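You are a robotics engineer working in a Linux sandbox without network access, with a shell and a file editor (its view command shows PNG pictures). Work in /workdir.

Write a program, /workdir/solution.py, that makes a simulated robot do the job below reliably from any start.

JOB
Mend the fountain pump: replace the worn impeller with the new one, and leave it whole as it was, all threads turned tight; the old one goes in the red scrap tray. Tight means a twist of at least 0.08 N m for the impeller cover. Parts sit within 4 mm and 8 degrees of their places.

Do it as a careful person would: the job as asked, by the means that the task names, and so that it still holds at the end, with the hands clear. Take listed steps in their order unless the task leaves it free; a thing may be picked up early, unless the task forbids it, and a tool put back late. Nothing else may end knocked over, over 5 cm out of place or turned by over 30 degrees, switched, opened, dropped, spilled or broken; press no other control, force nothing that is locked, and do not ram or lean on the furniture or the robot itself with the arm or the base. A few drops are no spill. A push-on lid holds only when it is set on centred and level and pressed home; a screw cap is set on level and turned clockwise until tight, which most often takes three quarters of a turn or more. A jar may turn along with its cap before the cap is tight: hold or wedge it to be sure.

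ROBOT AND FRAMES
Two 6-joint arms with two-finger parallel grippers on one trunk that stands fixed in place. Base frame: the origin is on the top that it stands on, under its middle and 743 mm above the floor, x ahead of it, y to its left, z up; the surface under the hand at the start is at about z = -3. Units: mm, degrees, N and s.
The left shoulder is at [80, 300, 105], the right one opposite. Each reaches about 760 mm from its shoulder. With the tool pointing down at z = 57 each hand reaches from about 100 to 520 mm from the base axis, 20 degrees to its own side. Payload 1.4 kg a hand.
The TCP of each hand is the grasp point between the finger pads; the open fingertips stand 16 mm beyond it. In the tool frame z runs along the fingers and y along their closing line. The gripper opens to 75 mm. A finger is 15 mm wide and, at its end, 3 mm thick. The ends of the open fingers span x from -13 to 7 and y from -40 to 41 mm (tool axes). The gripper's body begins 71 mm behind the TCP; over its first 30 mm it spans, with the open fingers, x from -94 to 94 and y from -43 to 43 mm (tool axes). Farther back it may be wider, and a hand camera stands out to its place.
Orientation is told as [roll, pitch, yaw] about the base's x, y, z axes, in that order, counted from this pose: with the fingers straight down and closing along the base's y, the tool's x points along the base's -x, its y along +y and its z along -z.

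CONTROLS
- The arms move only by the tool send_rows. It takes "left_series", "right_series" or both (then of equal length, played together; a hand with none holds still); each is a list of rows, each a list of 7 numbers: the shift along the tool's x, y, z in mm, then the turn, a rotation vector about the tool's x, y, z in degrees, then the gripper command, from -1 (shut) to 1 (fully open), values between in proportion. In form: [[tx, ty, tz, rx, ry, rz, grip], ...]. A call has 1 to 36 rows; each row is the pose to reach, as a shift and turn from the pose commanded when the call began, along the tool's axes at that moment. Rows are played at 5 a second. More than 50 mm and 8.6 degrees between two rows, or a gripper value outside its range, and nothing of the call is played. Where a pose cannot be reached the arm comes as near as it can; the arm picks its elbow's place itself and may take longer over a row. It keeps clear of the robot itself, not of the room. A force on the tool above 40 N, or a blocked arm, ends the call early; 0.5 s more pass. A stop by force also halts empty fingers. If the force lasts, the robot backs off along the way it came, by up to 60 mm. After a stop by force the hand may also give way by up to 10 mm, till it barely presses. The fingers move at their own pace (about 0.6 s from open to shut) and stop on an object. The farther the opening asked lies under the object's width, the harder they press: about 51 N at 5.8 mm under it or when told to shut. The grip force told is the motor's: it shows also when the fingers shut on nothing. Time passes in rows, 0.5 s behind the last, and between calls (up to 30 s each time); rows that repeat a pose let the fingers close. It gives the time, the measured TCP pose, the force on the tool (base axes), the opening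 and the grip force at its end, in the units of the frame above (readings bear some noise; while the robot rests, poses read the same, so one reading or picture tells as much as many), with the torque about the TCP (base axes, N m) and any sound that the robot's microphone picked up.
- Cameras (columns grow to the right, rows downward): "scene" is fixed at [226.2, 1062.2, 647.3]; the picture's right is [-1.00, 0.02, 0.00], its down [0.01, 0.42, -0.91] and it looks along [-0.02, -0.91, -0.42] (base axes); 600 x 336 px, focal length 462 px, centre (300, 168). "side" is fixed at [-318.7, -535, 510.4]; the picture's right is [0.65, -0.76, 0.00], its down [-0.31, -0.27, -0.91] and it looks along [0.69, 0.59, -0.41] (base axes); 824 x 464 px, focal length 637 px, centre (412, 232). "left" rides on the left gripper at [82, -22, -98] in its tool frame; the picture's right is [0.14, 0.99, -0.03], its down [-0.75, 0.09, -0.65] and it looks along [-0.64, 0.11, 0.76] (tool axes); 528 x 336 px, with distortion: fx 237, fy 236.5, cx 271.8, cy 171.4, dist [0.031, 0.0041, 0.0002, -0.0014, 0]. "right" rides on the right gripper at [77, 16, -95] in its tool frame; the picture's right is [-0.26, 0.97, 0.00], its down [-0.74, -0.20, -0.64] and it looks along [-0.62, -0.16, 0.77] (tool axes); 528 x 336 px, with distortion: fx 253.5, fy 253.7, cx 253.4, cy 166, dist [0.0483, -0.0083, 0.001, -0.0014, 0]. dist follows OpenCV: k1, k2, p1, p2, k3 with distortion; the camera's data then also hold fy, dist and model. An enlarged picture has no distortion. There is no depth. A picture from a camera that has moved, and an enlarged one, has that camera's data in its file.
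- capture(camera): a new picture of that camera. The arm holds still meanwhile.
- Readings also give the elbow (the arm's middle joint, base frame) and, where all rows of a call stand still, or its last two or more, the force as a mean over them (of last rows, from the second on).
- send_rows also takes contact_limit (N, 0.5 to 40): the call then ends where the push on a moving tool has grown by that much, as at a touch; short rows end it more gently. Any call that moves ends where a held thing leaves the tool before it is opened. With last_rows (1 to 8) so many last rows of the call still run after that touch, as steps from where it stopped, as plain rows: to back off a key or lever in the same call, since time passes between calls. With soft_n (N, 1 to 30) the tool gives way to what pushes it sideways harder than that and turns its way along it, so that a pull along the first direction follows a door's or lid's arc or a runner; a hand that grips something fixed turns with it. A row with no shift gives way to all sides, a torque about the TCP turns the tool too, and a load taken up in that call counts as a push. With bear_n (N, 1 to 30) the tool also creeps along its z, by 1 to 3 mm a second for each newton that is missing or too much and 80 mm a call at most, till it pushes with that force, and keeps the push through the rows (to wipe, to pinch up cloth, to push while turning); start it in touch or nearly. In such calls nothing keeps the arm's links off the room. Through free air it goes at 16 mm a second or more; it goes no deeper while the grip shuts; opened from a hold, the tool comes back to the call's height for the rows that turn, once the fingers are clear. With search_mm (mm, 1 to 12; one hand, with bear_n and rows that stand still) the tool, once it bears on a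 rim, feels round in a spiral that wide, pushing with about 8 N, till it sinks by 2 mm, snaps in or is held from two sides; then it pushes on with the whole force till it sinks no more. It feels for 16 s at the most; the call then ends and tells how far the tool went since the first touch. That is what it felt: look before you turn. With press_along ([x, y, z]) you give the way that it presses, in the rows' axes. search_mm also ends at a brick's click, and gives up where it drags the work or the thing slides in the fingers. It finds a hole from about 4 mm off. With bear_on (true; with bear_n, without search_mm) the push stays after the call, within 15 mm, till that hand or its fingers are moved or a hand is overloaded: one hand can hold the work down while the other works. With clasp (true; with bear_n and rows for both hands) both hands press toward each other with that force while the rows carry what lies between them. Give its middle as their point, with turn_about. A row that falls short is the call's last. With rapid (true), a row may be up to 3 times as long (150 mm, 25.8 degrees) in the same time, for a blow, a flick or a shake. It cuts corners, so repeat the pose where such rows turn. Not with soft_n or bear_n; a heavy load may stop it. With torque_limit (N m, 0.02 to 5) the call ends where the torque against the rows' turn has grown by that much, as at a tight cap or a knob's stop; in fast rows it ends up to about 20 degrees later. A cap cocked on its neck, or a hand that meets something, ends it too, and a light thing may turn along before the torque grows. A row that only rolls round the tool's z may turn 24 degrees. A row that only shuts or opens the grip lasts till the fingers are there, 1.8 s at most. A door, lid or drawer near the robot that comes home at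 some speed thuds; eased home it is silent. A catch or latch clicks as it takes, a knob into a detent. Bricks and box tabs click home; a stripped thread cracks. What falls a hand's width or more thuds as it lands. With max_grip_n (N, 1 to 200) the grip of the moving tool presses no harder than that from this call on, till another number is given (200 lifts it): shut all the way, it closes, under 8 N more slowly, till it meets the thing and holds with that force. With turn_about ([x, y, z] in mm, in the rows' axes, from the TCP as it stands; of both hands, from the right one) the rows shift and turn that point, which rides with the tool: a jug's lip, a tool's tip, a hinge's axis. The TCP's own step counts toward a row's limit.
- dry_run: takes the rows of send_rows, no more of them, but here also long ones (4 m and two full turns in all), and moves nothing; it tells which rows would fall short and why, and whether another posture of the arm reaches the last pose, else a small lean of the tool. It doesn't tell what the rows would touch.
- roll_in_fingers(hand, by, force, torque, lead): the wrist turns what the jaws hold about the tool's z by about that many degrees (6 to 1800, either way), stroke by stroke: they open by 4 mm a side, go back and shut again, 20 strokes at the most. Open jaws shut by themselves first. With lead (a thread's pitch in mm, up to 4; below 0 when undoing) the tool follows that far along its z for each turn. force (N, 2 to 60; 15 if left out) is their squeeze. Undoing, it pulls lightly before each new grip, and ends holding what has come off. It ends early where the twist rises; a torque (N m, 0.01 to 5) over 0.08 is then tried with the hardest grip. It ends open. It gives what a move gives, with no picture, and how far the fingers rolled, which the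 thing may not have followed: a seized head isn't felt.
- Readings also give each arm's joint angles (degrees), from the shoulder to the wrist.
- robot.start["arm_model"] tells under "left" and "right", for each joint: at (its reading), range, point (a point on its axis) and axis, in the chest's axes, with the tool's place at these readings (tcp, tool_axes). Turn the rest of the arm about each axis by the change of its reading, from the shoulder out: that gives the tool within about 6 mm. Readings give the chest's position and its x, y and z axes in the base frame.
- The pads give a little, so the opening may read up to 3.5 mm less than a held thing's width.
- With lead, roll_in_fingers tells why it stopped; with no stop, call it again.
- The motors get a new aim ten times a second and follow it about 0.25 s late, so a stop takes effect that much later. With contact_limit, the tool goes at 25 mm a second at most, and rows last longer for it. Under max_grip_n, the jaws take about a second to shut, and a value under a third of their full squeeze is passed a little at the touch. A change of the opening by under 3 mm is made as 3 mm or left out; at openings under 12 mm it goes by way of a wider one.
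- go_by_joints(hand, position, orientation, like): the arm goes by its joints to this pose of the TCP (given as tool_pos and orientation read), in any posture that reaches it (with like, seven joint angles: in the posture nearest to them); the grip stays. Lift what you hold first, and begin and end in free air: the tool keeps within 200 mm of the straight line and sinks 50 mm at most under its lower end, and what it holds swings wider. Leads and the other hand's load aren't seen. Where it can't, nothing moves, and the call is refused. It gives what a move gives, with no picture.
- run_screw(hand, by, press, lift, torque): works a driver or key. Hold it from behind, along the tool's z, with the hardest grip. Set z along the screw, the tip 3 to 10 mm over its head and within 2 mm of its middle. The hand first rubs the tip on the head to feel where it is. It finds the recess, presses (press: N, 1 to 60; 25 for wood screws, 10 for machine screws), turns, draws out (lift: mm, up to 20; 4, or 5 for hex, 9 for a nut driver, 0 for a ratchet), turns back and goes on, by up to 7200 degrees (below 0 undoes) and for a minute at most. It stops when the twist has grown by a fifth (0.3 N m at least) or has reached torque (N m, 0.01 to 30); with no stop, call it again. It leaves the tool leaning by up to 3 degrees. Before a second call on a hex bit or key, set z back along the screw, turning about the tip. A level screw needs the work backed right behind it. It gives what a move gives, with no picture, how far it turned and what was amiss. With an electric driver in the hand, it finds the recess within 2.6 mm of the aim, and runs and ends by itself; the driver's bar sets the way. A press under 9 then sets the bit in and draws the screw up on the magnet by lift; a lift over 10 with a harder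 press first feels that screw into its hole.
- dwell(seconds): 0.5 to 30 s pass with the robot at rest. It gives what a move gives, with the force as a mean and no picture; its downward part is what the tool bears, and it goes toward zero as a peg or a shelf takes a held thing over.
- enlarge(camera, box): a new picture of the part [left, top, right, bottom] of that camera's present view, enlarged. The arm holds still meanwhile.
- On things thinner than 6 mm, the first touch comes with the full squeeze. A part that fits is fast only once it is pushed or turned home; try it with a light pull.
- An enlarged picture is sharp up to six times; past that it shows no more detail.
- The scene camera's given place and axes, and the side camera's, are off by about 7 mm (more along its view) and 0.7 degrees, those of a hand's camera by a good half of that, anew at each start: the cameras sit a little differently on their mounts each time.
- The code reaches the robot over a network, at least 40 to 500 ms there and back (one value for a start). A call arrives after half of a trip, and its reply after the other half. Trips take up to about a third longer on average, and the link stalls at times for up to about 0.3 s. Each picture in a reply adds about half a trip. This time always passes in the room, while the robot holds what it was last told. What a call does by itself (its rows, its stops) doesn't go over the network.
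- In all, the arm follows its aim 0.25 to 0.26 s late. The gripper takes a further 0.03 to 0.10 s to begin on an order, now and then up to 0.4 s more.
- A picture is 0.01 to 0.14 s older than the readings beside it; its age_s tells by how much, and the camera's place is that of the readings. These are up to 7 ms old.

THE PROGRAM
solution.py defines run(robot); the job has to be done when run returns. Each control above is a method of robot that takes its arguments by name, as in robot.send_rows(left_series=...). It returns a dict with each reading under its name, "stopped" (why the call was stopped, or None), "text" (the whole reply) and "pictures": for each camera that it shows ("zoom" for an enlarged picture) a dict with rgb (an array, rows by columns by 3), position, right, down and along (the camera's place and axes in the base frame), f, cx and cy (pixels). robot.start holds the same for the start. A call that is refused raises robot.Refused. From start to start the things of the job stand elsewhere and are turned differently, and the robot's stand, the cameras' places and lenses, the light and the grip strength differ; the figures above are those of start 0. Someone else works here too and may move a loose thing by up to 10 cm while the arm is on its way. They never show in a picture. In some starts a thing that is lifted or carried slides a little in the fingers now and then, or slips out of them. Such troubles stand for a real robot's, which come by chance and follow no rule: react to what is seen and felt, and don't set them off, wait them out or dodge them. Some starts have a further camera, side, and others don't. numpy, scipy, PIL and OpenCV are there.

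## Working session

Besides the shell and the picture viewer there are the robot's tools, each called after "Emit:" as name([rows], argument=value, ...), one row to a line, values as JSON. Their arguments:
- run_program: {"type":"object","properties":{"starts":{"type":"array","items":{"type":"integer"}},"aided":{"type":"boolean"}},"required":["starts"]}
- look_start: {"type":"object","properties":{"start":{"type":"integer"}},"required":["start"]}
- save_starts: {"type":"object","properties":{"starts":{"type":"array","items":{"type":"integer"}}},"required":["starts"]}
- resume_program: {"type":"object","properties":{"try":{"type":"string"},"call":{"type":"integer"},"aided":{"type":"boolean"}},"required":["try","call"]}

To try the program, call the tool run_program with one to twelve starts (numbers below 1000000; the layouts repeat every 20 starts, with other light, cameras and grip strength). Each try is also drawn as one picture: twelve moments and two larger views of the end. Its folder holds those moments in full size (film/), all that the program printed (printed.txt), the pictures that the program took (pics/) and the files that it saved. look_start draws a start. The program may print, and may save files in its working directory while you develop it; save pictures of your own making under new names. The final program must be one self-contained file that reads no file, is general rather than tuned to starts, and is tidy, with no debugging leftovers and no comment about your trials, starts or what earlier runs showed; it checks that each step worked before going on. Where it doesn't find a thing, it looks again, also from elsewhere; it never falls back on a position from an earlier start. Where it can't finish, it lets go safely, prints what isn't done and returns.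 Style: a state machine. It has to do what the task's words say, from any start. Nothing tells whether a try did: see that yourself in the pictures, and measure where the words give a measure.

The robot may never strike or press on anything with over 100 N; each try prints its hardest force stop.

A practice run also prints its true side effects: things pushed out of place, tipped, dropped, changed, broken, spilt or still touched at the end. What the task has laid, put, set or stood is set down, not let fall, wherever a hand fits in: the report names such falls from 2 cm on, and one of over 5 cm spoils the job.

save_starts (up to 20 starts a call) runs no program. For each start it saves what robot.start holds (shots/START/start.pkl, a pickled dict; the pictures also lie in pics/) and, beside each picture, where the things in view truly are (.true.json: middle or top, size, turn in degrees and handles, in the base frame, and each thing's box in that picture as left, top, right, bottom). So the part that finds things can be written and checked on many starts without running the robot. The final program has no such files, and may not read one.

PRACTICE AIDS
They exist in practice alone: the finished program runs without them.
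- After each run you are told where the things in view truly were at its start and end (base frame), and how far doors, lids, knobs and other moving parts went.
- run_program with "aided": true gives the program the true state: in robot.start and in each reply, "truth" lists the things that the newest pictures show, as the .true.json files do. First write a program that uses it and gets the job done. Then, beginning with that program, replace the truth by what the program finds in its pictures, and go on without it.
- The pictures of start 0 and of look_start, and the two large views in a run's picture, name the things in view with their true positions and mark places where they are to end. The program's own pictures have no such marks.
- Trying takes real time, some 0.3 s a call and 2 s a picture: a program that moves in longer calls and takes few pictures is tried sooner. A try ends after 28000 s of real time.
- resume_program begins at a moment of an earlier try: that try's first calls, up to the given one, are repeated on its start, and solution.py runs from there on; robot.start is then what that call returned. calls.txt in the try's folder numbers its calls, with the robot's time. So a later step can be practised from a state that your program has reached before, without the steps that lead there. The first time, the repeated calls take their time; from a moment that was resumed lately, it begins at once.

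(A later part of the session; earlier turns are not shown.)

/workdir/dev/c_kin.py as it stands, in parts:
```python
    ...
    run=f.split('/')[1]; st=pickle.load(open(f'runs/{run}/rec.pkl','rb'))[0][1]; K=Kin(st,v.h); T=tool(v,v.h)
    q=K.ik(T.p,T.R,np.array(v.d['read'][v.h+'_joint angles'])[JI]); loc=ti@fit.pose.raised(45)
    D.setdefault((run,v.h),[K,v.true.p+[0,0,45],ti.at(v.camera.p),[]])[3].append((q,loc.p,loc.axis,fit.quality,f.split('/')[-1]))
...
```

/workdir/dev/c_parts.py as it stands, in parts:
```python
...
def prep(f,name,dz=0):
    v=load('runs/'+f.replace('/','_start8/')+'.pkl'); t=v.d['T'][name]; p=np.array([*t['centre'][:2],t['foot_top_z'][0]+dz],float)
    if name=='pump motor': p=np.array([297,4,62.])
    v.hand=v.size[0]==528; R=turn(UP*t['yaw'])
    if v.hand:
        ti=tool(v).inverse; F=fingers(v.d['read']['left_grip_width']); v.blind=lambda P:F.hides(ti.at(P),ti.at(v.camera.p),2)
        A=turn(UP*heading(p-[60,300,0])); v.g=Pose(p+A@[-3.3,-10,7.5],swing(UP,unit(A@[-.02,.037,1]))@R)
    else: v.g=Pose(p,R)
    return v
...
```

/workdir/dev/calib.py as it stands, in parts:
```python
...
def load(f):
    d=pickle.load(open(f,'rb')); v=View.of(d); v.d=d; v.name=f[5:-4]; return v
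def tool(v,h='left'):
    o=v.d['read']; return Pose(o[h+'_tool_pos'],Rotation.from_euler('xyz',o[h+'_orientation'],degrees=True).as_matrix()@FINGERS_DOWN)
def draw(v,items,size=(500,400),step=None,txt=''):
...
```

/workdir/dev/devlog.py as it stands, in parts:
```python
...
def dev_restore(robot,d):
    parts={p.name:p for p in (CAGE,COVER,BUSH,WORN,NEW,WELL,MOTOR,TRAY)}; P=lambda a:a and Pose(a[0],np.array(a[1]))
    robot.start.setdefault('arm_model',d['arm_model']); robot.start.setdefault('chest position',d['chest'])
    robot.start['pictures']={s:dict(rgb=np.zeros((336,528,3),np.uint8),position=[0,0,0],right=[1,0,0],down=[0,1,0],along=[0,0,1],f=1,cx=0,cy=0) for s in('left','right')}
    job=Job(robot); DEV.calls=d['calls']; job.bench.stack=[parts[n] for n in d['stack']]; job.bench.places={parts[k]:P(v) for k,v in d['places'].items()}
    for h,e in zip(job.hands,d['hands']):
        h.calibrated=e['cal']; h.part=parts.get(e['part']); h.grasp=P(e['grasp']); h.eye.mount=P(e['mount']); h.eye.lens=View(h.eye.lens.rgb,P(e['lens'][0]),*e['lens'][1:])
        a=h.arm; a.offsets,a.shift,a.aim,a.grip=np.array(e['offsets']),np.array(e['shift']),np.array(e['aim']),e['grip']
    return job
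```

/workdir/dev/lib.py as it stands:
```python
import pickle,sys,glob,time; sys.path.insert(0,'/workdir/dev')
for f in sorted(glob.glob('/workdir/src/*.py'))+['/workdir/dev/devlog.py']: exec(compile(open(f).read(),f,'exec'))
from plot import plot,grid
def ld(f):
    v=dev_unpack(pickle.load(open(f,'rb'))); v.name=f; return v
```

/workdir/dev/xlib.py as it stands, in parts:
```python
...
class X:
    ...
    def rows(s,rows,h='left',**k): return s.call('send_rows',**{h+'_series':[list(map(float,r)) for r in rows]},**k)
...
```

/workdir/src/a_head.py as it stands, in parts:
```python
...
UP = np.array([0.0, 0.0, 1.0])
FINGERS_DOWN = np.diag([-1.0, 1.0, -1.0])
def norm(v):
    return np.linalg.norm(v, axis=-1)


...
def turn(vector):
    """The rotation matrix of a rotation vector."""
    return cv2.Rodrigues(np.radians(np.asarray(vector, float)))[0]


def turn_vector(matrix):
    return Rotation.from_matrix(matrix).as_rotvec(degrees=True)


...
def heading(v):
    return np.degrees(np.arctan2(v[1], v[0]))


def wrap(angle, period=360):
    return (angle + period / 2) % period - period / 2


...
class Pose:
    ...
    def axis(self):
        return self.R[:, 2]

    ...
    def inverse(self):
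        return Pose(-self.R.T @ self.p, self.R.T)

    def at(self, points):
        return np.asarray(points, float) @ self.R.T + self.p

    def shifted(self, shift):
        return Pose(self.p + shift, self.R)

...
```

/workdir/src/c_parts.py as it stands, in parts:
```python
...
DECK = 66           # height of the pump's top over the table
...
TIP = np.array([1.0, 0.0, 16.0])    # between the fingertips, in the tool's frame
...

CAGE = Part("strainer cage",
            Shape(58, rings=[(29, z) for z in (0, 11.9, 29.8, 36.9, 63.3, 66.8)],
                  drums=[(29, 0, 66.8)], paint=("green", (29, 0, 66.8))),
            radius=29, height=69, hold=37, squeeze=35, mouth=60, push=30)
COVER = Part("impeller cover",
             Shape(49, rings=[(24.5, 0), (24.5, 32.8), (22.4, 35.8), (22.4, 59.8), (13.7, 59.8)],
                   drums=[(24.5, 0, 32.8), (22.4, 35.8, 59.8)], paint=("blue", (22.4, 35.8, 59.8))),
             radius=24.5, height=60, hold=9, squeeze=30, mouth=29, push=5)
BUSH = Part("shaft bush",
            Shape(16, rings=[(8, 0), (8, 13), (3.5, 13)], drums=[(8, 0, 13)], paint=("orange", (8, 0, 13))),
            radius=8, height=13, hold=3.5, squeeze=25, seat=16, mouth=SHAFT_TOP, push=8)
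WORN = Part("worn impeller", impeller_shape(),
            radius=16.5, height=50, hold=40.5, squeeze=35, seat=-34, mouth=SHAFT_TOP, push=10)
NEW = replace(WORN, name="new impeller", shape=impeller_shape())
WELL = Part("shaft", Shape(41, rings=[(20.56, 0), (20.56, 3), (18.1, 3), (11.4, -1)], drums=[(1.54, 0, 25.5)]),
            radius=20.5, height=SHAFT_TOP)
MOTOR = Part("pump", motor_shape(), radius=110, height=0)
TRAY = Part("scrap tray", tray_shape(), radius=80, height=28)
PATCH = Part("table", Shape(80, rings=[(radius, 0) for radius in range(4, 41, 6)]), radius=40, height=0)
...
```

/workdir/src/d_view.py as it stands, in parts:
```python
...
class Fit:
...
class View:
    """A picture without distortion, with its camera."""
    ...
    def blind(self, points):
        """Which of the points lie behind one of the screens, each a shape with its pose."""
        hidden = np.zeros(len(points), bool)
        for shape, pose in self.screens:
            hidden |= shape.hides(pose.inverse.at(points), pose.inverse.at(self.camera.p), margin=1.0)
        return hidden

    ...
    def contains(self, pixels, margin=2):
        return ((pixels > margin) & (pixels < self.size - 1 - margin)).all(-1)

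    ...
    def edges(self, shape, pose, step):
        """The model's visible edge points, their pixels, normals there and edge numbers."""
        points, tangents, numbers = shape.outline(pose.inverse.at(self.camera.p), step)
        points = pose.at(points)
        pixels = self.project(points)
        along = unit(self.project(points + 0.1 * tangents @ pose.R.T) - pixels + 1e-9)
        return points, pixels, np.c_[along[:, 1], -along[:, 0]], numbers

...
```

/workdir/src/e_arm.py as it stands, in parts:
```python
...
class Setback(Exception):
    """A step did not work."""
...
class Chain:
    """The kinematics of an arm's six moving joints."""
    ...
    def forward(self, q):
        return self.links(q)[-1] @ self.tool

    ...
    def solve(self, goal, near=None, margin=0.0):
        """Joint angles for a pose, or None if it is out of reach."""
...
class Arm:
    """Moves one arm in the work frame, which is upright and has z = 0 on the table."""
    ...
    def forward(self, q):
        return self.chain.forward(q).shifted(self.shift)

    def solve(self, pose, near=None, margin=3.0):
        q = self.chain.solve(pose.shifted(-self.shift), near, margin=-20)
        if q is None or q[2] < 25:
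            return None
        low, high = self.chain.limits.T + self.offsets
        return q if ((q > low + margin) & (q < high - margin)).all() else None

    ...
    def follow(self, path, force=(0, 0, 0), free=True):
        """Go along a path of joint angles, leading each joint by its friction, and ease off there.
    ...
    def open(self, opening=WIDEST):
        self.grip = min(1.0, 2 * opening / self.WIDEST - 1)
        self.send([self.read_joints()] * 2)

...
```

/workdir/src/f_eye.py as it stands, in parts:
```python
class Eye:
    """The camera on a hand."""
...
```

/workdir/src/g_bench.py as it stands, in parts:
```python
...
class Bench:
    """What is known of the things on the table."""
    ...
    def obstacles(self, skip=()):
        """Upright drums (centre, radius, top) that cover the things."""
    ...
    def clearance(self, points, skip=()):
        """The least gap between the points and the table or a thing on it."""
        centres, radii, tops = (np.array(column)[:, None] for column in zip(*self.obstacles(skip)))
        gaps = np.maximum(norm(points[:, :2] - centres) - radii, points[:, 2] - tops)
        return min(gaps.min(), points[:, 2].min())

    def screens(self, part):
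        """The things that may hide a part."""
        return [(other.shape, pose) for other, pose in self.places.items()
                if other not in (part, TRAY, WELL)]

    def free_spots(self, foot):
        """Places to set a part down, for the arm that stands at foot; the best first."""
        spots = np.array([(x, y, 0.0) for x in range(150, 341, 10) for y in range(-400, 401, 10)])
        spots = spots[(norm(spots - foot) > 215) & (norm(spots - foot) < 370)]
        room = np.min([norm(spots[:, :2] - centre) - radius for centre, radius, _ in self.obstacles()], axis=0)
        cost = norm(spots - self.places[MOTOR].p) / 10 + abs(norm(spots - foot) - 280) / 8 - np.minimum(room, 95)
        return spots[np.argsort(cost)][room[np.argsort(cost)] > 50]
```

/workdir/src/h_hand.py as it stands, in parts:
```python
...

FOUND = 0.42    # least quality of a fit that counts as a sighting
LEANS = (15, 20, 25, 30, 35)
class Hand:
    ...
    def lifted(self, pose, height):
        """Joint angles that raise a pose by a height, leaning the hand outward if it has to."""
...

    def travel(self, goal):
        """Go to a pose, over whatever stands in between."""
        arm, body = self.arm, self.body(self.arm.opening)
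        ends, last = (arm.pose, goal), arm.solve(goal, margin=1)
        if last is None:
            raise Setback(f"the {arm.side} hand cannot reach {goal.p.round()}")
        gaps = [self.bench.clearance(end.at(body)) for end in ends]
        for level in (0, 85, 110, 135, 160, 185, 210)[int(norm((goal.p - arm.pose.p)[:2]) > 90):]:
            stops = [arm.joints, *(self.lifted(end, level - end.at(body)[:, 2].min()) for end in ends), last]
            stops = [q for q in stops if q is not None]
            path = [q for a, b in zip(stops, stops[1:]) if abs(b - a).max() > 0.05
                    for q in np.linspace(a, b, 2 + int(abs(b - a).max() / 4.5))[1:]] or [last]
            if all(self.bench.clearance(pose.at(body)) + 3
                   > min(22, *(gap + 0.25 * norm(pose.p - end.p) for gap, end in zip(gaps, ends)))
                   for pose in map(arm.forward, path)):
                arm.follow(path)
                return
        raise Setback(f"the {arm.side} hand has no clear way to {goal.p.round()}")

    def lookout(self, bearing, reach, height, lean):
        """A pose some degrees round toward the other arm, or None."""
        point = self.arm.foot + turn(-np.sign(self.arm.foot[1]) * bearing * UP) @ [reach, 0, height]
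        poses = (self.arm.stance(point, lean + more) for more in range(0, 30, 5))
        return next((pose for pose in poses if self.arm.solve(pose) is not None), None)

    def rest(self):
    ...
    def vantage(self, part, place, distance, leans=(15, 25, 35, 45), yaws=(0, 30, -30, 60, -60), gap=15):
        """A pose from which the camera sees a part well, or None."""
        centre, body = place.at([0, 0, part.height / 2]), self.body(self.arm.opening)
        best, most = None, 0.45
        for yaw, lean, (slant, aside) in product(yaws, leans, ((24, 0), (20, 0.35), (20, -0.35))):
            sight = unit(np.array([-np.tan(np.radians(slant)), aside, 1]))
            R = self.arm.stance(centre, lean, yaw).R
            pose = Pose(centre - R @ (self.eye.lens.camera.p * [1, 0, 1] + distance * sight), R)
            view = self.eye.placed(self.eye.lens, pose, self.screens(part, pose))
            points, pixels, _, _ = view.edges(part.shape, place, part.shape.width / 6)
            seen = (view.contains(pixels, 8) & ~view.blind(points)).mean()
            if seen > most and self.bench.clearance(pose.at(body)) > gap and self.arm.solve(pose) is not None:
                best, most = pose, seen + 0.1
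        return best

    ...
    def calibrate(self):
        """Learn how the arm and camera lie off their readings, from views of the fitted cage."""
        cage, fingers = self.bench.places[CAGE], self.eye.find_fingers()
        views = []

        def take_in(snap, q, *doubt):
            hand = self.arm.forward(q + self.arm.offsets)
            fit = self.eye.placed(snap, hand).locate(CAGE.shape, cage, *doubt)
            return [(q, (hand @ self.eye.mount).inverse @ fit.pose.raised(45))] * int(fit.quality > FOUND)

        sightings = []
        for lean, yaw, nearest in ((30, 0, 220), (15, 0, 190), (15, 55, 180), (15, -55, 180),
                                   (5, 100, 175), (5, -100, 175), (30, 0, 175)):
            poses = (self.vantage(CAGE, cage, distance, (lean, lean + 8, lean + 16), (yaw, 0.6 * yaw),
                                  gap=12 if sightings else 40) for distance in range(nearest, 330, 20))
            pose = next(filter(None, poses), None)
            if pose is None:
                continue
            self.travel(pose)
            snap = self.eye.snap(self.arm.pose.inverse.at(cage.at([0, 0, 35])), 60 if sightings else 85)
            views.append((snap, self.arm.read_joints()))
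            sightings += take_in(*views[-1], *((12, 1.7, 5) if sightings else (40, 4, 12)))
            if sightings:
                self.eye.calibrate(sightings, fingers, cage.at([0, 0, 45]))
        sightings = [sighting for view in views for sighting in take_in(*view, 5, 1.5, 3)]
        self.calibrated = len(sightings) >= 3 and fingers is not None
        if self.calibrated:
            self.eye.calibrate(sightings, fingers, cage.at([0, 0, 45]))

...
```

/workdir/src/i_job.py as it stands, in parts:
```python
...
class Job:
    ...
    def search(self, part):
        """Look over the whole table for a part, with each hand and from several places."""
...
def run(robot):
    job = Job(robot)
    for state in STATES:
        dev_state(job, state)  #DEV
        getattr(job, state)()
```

View /workdir/pics/m.png

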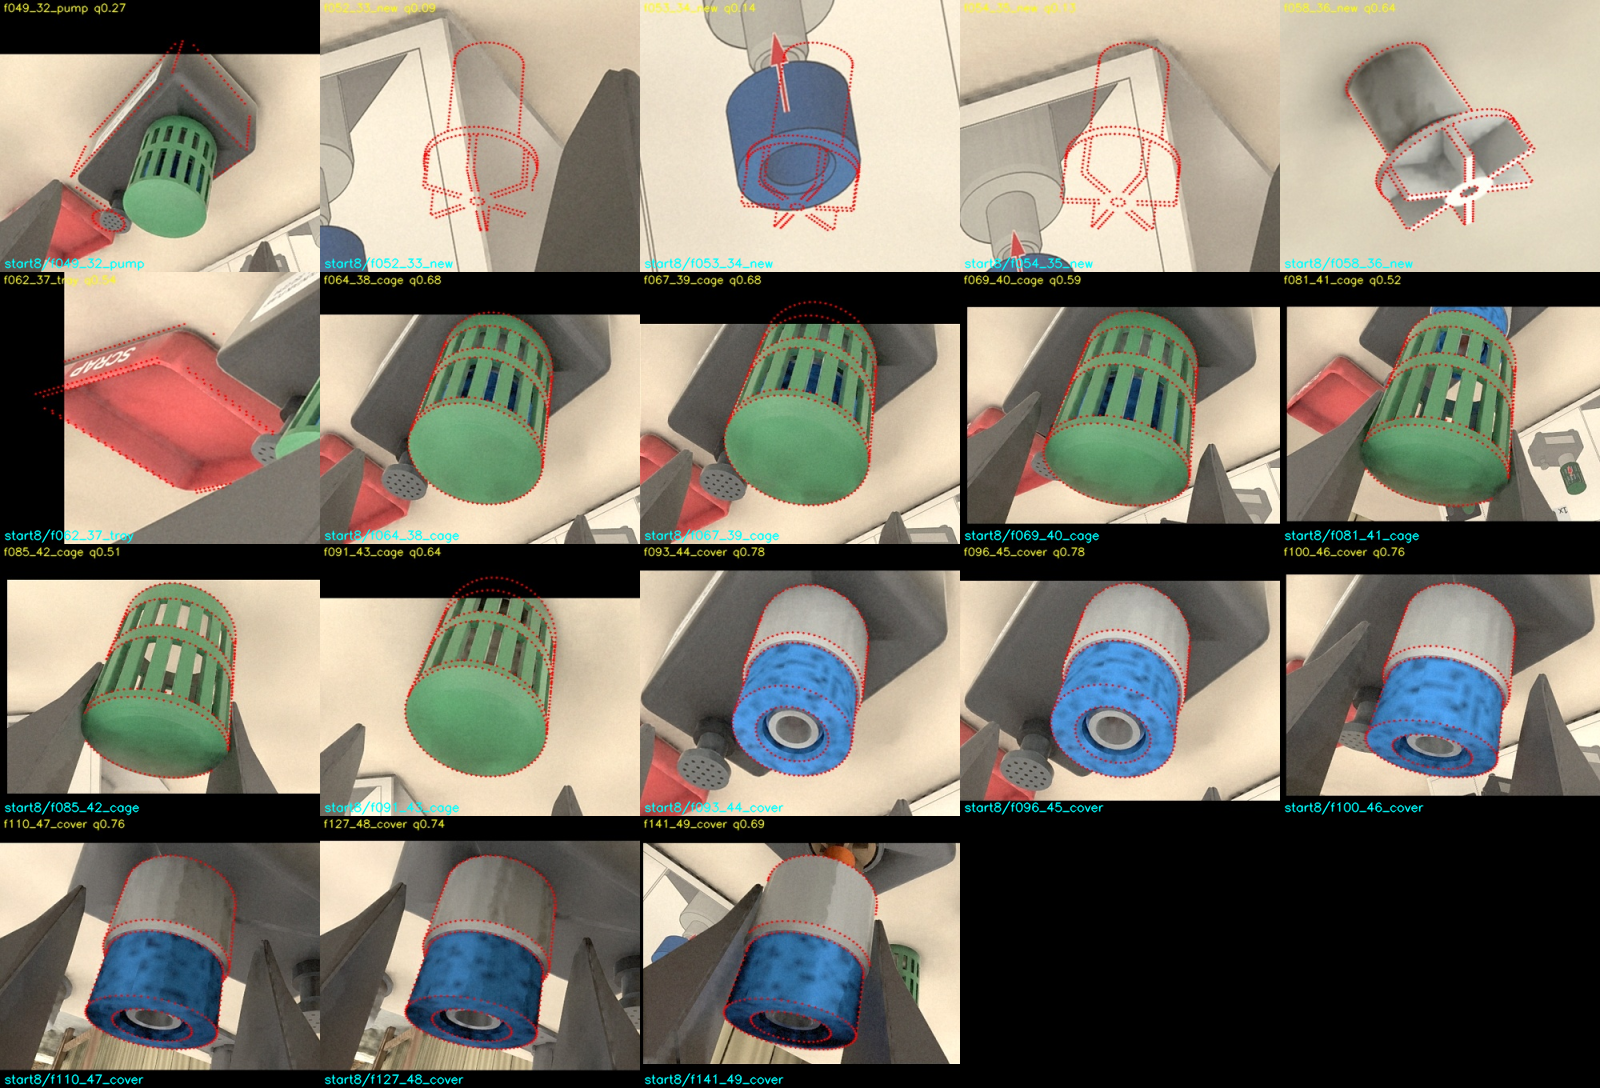

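```bash
cd /workdir && cat > dev/mock.py <<'E'
"""mock.py first last [move]: planning only, with a perfect arm and perfect sight"""
from lib import *
import traceback,io,contextlib
class Mock:
    class Refused(Exception): pass
    def __init__(s,n,move):
        s.rng=np.random.default_rng(n); s.start=pickle.load(open(f'/workdir/shots/{n%20}/start.pkl','rb')); s.move=move
        import json
        T={t['name']:t for f in glob.glob(f'/workdir/shots/{n%20}/pics/*.true.json') for t in json.load(open(f))['things']}
        P=lambda k,z:Pose([*T[k]['centre'][:2],z],turn(UP*T[k]['yaw']))
        s.w={p:P('strainer cage',DECK+p.seat) for p in(MOTOR,WELL,WORN,BUSH,COVER,CAGE)}; s.w[NEW]=P('new impeller',0); s.w[TRAY]=P('scrap tray',0); s.leaf=P('pump leaflet',0)
        s.w[WORN].R=turn(UP*s.rng.uniform(0,360))
        s.pose={h:Pose(s.start[h+'_tool_pos'],Rotation.from_euler('xyz',s.start[h+'_orientation'],degrees=True).as_matrix()@FINGERS_DOWN) for h in('left','right')}
        s.ch={h:Chain(s.start['arm_model'][h],np.array(s.start['chest position'])) for h in s.pose}; s.q={h:s.ch[h].home for h in s.pose}
        s.off={h:s.rng.normal(0,[0,.5,.7,2.5,1.3,2]) for h in s.pose}
        s.width={h:75. for h in s.pose}; s.hold={h:None for h in s.pose}; s.rows=0; s.calls=0; s.job=None; s.turned=0; s.least=(99,); s.lleaf=(999,); s.ymax=0
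    def hand(s,h): return s.job.hands[h=='right']
    def true(s,h): a=s.hand(h).arm; return a.forward(s.q[h]+a.offsets)
    def reply(s):
        o=dict(stopped=None,text='',t=0); s.calls+=1
        for h,p in s.pose.items():
            p=s.ch[h].forward(s.q[h])
            o.update({h+'_tool_pos':p.p,h+'_orientation':Rotation.from_matrix(p.R@FINGERS_DOWN).as_euler('xyz',degrees=True),h+'_joint angles':np.insert(s.q[h],2,0),h+'_grip_width':s.width[h]})
        return o
    def send_rows(s,left_series=None,right_series=None,**k):
        h='left' if left_series else 'right'; rows=left_series or right_series; p0=s.pose[h]; last=np.zeros(7); assert len(rows)<=36
        for r in np.array(rows):
            assert norm(r[:3]-last[:3])<50 and norm(turn_vector(turn(r[3:6])@turn(last[3:6]).T))<8.6; last=r; s.rows+=1
            s.pose[h]=p0@Pose(r[:3],turn(r[3:6])); q=s.ch[h].solve(s.pose[h],s.q[h],-.5); assert q is not None,('unreachable',s.q[h]); s.q[h]=q; T=s.true(h)
            if s.hold[h]:
                p,g=s.hold[h]; new=T@g; on=norm((new.p-s.w[MOTOR].p)[:2])<8; floor=DECK+p.seat if on else 4*(norm((new.p-s.w[TRAY].p)[:2])<50)
                if new.axis[2]>.9:
                    fix=Pose([*new.p[:2],max(new.p[2],floor)],new.R)
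                    if p is COVER and on and (s.turned<360 or new.p[2]<DECK+4):
                        t=s.turned+wrap(heading(new.R[:,0])-heading(s.w[p].R[:,0])); s.turned=np.clip(t,0,360)
                        fix=Pose([*new.p[:2],DECK+s.turned/120],turn(UP*max(0,-t))@new.R)
                    a=s.hand(h).arm; q=a.chain.solve((fix@g.inverse).shifted(-a.shift),q+a.offsets,-20)-a.offsets; s.q[h]=q; new=fix
                s.w[p]=new
            if s.calls>4:
                B=Bench(); B.places={p:x for p,x in s.w.items() if norm((x.p-T.at(TIP))[:2])>25 or p is MOTOR}
                for x in s.hold.values(): x and B.places.pop(x[0],0)
                pts=T.at(s.hand(h).body(s.width[h]))
                if norm((s.w[MOTOR].p-T.at(TIP))[:2])>12 and pts[:,2].min()>8: s.least=min(s.least,(round(B.clearance(pts[pts[:,2]>20])),s.state))
                l=s.leaf.inverse.at(pts); s.lleaf=min(s.lleaf,(round(np.maximum((-96+l[:,2]*.45-l[:,1])*.9,abs(l[:,0])-210).min()),s.state)); s.ymax=max(s.ymax,abs(pts[:,1]).max())
        w=(rows[-1][6]+1)*37.5; T=s.true(h)
        if w>1: s.hold[h]=None; s.width[h]=w
        elif not s.hold[h]:
            c=[p for p in(CAGE,COVER,BUSH,WORN,NEW) if norm(s.w[p].at([0,0,p.hold])-T.at(TIP))<5]
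            s.width[h]=2*c[0].radius-1.4 if c else 0; s.hold[h]=(c[0],T.inverse@s.w[c[0]]) if c else None
        return s.reply()
    def enlarge(s,camera,box):
        o=s.reply(); l=s.hand(camera).eye.lens; c=s.ch[camera].forward(s.q[camera])@l.camera
        assert min(box)>=0 and box[2]<=528 and box[3]<=336 and box[2]>box[0]+8,box
        o['pictures']={'zoom':dict(rgb=np.full((336,528,3),128,np.uint8),position=c.p,right=c.R[:,0],down=c.R[:,1],along=c.R[:,2],f=l.focal,cx=l.centre[0],cy=l.centre[1])}; return o
def vis(v,shape):
    p=next(p for p in M.w if p.shape is shape); pose=M.w[p]; P,px,_,_=v.edges(shape,pose,shape.width/6)
    w=View(v.rgb,v.camera,v.focal,v.centre,[v.screens[0]]+[(o.shape,x) for o,x in M.w.items() if o not in(p,TRAY,WELL)])
    return p,pose,(v.contains(px)&~w.blind(P)).mean()
def locate(v,shape,guess,reach,tilt=.5,rise=2):
    if shape.width==30: return Fit(guess,.9,0)
    p,pose,k=vis(v,shape); shown=np.ones(32)
    if p is WORN: shown[-24:]=np.repeat([1,0,0,1,0,1],4)
    return Fit(Pose(pose.p.copy(),pose.R),.7*min(1,k/.6)*(k>.3)*(norm(pose.p-guess.p)<reach+3+2*rise),shown)
def scan(v,shape,R,height):
    p,pose,k=vis(v,shape); return [pose] if k>.7 and norm(pose.p-v.camera.p)<600 and abs(pose.p[2]-height)<10 else []
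def cal(e,*a): e.arm.offsets=M.off[e.arm.side]
View.locate=locate; View.scan=scan; Eye.calibrate=cal; Arm.FRICTION=np.zeros(6); Arm.STIFFNESS=np.ones(6)*1e3
def dev_state(job,name):
    M.job=job; M.state=name
    if M.move and name!='survey' and M.rng.random()<.25:
        c=[p for p in(CAGE,COVER,BUSH,NEW,TRAY) if M.w[p].p[2]<3 and not(p is TRAY and M.w[WORN].p[2]<10)]
        if not c: return
        p=c[M.rng.integers(len(c))]
        for k in range(30):
            x=M.w[p].shifted(turn(UP*M.rng.uniform(0,360))[0]*M.rng.uniform(30,100)); B=Bench(); B.places={o:y for o,y in M.w.items() if o is not p}
            if min(norm(x.p[:2]-c)-r for c,r,_ in B.obstacles())>p.radius+20 and M.leaf.inverse.at(x.p)[1]<-96-p.radius-20: M.w[p]=x; break
for n in range(int(sys.argv[1]),int(sys.argv[2])):
    M=Mock(n,len(sys.argv)>3); t0=time.time(); err=''; out=io.StringIO()
    try:
        with contextlib.redirect_stdout(out): run(M)
    except Exception as e: err=f'{M.state}: {e!r} '+' '.join(f'{f.name}:{f.lineno}' for f in traceback.extract_tb(e.__traceback__)[2:])
    ok=all(norm(M.w[p].p-M.w[MOTOR].at([0,0,p.seat]))<2 for p in(NEW,BUSH,COVER,CAGE)) and norm(M.w[WORN].p-M.w[TRAY].p)<45 and M.turned<1
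    print(n,'ok' if ok else 'FAIL',M.calls,M.rows,f'{time.time()-t0:.0f}s',*M.least,'leaf',*M.lleaf,'y',round(M.ymax),err,out.getvalue().replace('\n',' | ')[:400],flush=True)
E
cat > dev/mocks.sh <<'E'
export OMP_NUM_THREADS=1 OPENBLAS_NUM_THREADS=1; m=$(( ($1+$2)/2 ))
python3 /workdir/dev/mock.py $1 $m $3 > /tmp/0 2>&1 & python3 /workdir/dev/mock.py $m $2 $3 > /tmp/1 2>&1; wait; cat /tmp/0 /tmp/1
E
cat > dev/ed.py <<'E'
def sub(f,*pairs):
    p='/workdir/src/'+f+'.py'; s=open(p).read()
    for a,b in zip(pairs[::2],pairs[1::2]):
        assert s.count(a)==1,(s.count(a),a); s=s.replace(a,b)
    open(p,'w').write(s)
def put(f,name,text):
    """replace a whole def (method or function) by text"""
    import re
    p='/workdir/src/'+f+'.py'; s=open(p).read(); m=re.search(r'^( *)def '+name+r'\(',s,re.M); ind=len(m.group(1))
    e=re.compile(r'\n+(?= {0,%d}\S)|\n+\Z'%ind).search(s,m.end())
    open(p,'w').write(s[:m.start()]+text.strip('\n')+s[e.start():] if text else s[:m.start()]+s[e.end():])
E
PYTHONPATH=dev python3 - <<'E'
from ed import *
sub('h_hand','FOUND = 0.42','FOUND = 0.33',
'''            if seen > most and self.bench.clearance(pose.at(body)) > gap and self.arm.solve(pose) is not None:
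''','''            room = min(self.bench.clearance(pose.at(body)), pose.at(body)[:, 2].min() - COVER.height)
            if seen > most and room > gap and self.arm.solve(pose) is not None:
''',
'''((30, 0, 220), (15, 0, 190), (15, 55, 180), (15, -55, 180),
                                   (5, 100, 175), (5, -100, 175), (30, 0, 175)):''','''((20, 0, 300), (15, 0, 190), (15, 55, 180), (5, 100, 175),
                                   (15, -55, 180), (5, -100, 175), (30, 0, 175), (35, 0, 290)):''')
put('h_hand','travel','''
    def travel(self, goal):
        """Go to a pose by the lowest way that stays well clear of the things."""
        arm, body = self.arm, self.body(self.arm.opening)
        ends, last = (arm.pose, goal), arm.solve(goal, margin=1)
        if last is None:
            raise Setback(f"the {arm.side} hand cannot reach {goal.p.round()}")
        gaps = [self.bench.clearance(end.at(body)) for end in ends]
        best, most = None, -12
        for level in range(85 if norm((goal.p - ends[0].p)[:2]) > 90 else 10, 220, 25):
            up, down = ([self.lifted(end, height) for height in np.arange(level - end.at(body)[:, 2].min(), 0, -40)]
                        for end in ends)
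            stops = [q for q in (arm.joints, *up[::-1], *down, last) if q is not None]
            path = [q for a, b in zip(stops, stops[1:]) for q in np.linspace(a, b, 2 + int(abs(b - a).max() / 4.5))[1:]]
            spare = min(self.bench.clearance(pose.at(body))
                        - min(22, *(gap + 0.2 * norm(pose.p - end.p) for gap, end in zip(gaps, ends)))
                        for pose in map(arm.forward, path))
            if spare > most:
                best, most = path, spare
            if spare > -3:
                break
        if best is None:
            raise Setback(f"the {arm.side} hand has no clear way to {goal.p.round()}")
        arm.follow(best)
''')
sub('g_bench','''norm(spots - self.places[MOTOR].p) / 10 + abs(norm(spots - foot) - 280) / 8 - np.minimum(room, 95)''','''norm(spots - self.places[MOTOR].p) / 10 + abs(norm(spots - foot) - 280) / 8 - np.minimum(room, 115)''')
E
sh dev/mocks.sh 0 20
```

```text
Traceback (most recent call last):
  File "/workdir/dev/mock.py", line 80, in <module>
    with contextlib.redirect_stdout(out): run(M)
                                          ~~~^^^
  File "/workdir/src/i_job.py", line 210, in run
    getattr(job, state)()
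    ~~~~~~~~~~~~~~~~~~~^^
  File "/workdir/src/i_job.py", line 96, in survey
    arm.line(arm.pose.shifted(arm.foot + [200, 0, 145] - arm.pose.p), step=25)
    ~~~~~~~~^^^^^^^^^^^^^^^^^^^^^^^^^^^^^^^^^^^^^^^^^^^^^^^^^^^^^^^^^^^^^^^^^^
  File "/workdir/src/e_arm.py", line 189, in line
    return self.follow(self.path(poses), **options)
           ~~~~~~~~~~~^^^^^^^^^^^^^^^^^^^^^^^^^^^^^
  File "/workdir/src/e_arm.py", line 165, in follow
    text = self.send(aims + 2 * aims[-1:] + [aims[-1] - lead])
  File "/workdir/src/e_arm.py", line 141, in send
    reply = self.link.call("send_rows", **{f"{self.side}_series": rows}, **options)
  File "/workdir/src/e_arm.py", line 15, in call
    reply = getattr(self.robot, control)(**arguments)
  File "/workdir/dev/mock.py", line 29, in send_rows
    s.pose[h]=p0@Pose(r[:3],turn(r[3:6])); q=s.ch[h].solve(s.pose[h],s.q[h],-.5); assert q is not None,('unreachable',s.q[h]); s.q[h]=q; T=s.true(h)
                                                                                                                                           ~~~~~~^^^
  File "/workdir/dev/mock.py", line 18, in true
    def true(s,h): a=s.hand(h).arm; return a.forward(s.q[h]+a.offsets)
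                     ~~~~~~^^^
  File "/workdir/dev/mock.py", line 17, in hand
    def hand(s,h): return s.job.hands[h=='right']
                          ^^^^^^^^^^^
AttributeError: 'NoneType' object has no attribute 'hands'

During handling of the above exception, another exception occurred:

Traceback (most recent call last):
  File "/workdir/dev/mock.py", line 81, in <module>
    except Exception as e: err=f'{M.state}: {e!r} '+' '.join(f'{f.name}:{f.lineno}' for f in traceback.extract_tb(e.__traceback__)[2:])
                                  ^^^^^^^
AttributeError: 'Mock' object has no attribute 'state'. Did you mean: 'start'?
Traceback (most recent call last):
  File "/workdir/dev/mock.py", line 80, in <module>
    with contextlib.redirect_stdout(out): run(M)
                                          ~~~^^^
  File "/workdir/src/i_job.py", line 210, in run
    getattr(job, state)()
    ~~~~~~~~~~~~~~~~~~~^^
  File "/workdir/src/i_job.py", line 96, in survey
    arm.line(arm.pose.shifted(arm.foot + [200, 0, 145] - arm.pose.p), step=25)
    ~~~~~~~~^^^^^^^^^^^^^^^^^^^^^^^^^^^^^^^^^^^^^^^^^^^^^^^^^^^^^^^^^^^^^^^^^^
  File "/workdir/src/e_arm.py", line 189, in line
    return self.follow(self.path(poses), **options)
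           ~~~~~~~~~~~^^^^^^^^^^^^^^^^^^^^^^^^^^^^^
  File "/workdir/src/e_arm.py", line 165, in follow
    text = self.send(aims + 2 * aims[-1:] + [aims[-1] - lead])
  File "/workdir/src/e_arm.py", line 141, in send
    reply = self.link.call("send_rows", **{f"{self.side}_series": rows}, **options)
  File "/workdir/src/e_arm.py", line 15, in call
    reply = getattr(self.robot, control)(**arguments)
  File "/workdir/dev/mock.py", line 29, in send_rows
    s.pose[h]=p0@Pose(r[:3],turn(r[3:6])); q=s.ch[h].solve(s.pose[h],s.q[h],-.5); assert q is not None,('unreachable',s.q[h]); s.q[h]=q; T=s.true(h)
                                                                                                                                           ~~~~~~^^^
  File "/workdir/dev/mock.py", line 18, in true
    def true(s,h): a=s.hand(h).arm; return a.forward(s.q[h]+a.offsets)
                     ~~~~~~^^^
  File "/workdir/dev/mock.py", line 17, in hand
    def hand(s,h): return s.job.hands[h=='right']
                          ^^^^^^^^^^^
AttributeError: 'NoneType' object has no attribute 'hands'

During handling of the above exception, another exception occurred:

Traceback (most recent call last):
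  File "/workdir/dev/mock.py", line 81, in <module>
    except Exception as e: err=f'{M.state}: {e!r} '+' '.join(f'{f.name}:{f.lineno}' for f in traceback.extract_tb(e.__traceback__)[2:])
                                  ^^^^^^^
AttributeError: 'Mock' object has no attribute 'state'. Did you mean: 'start'?
```

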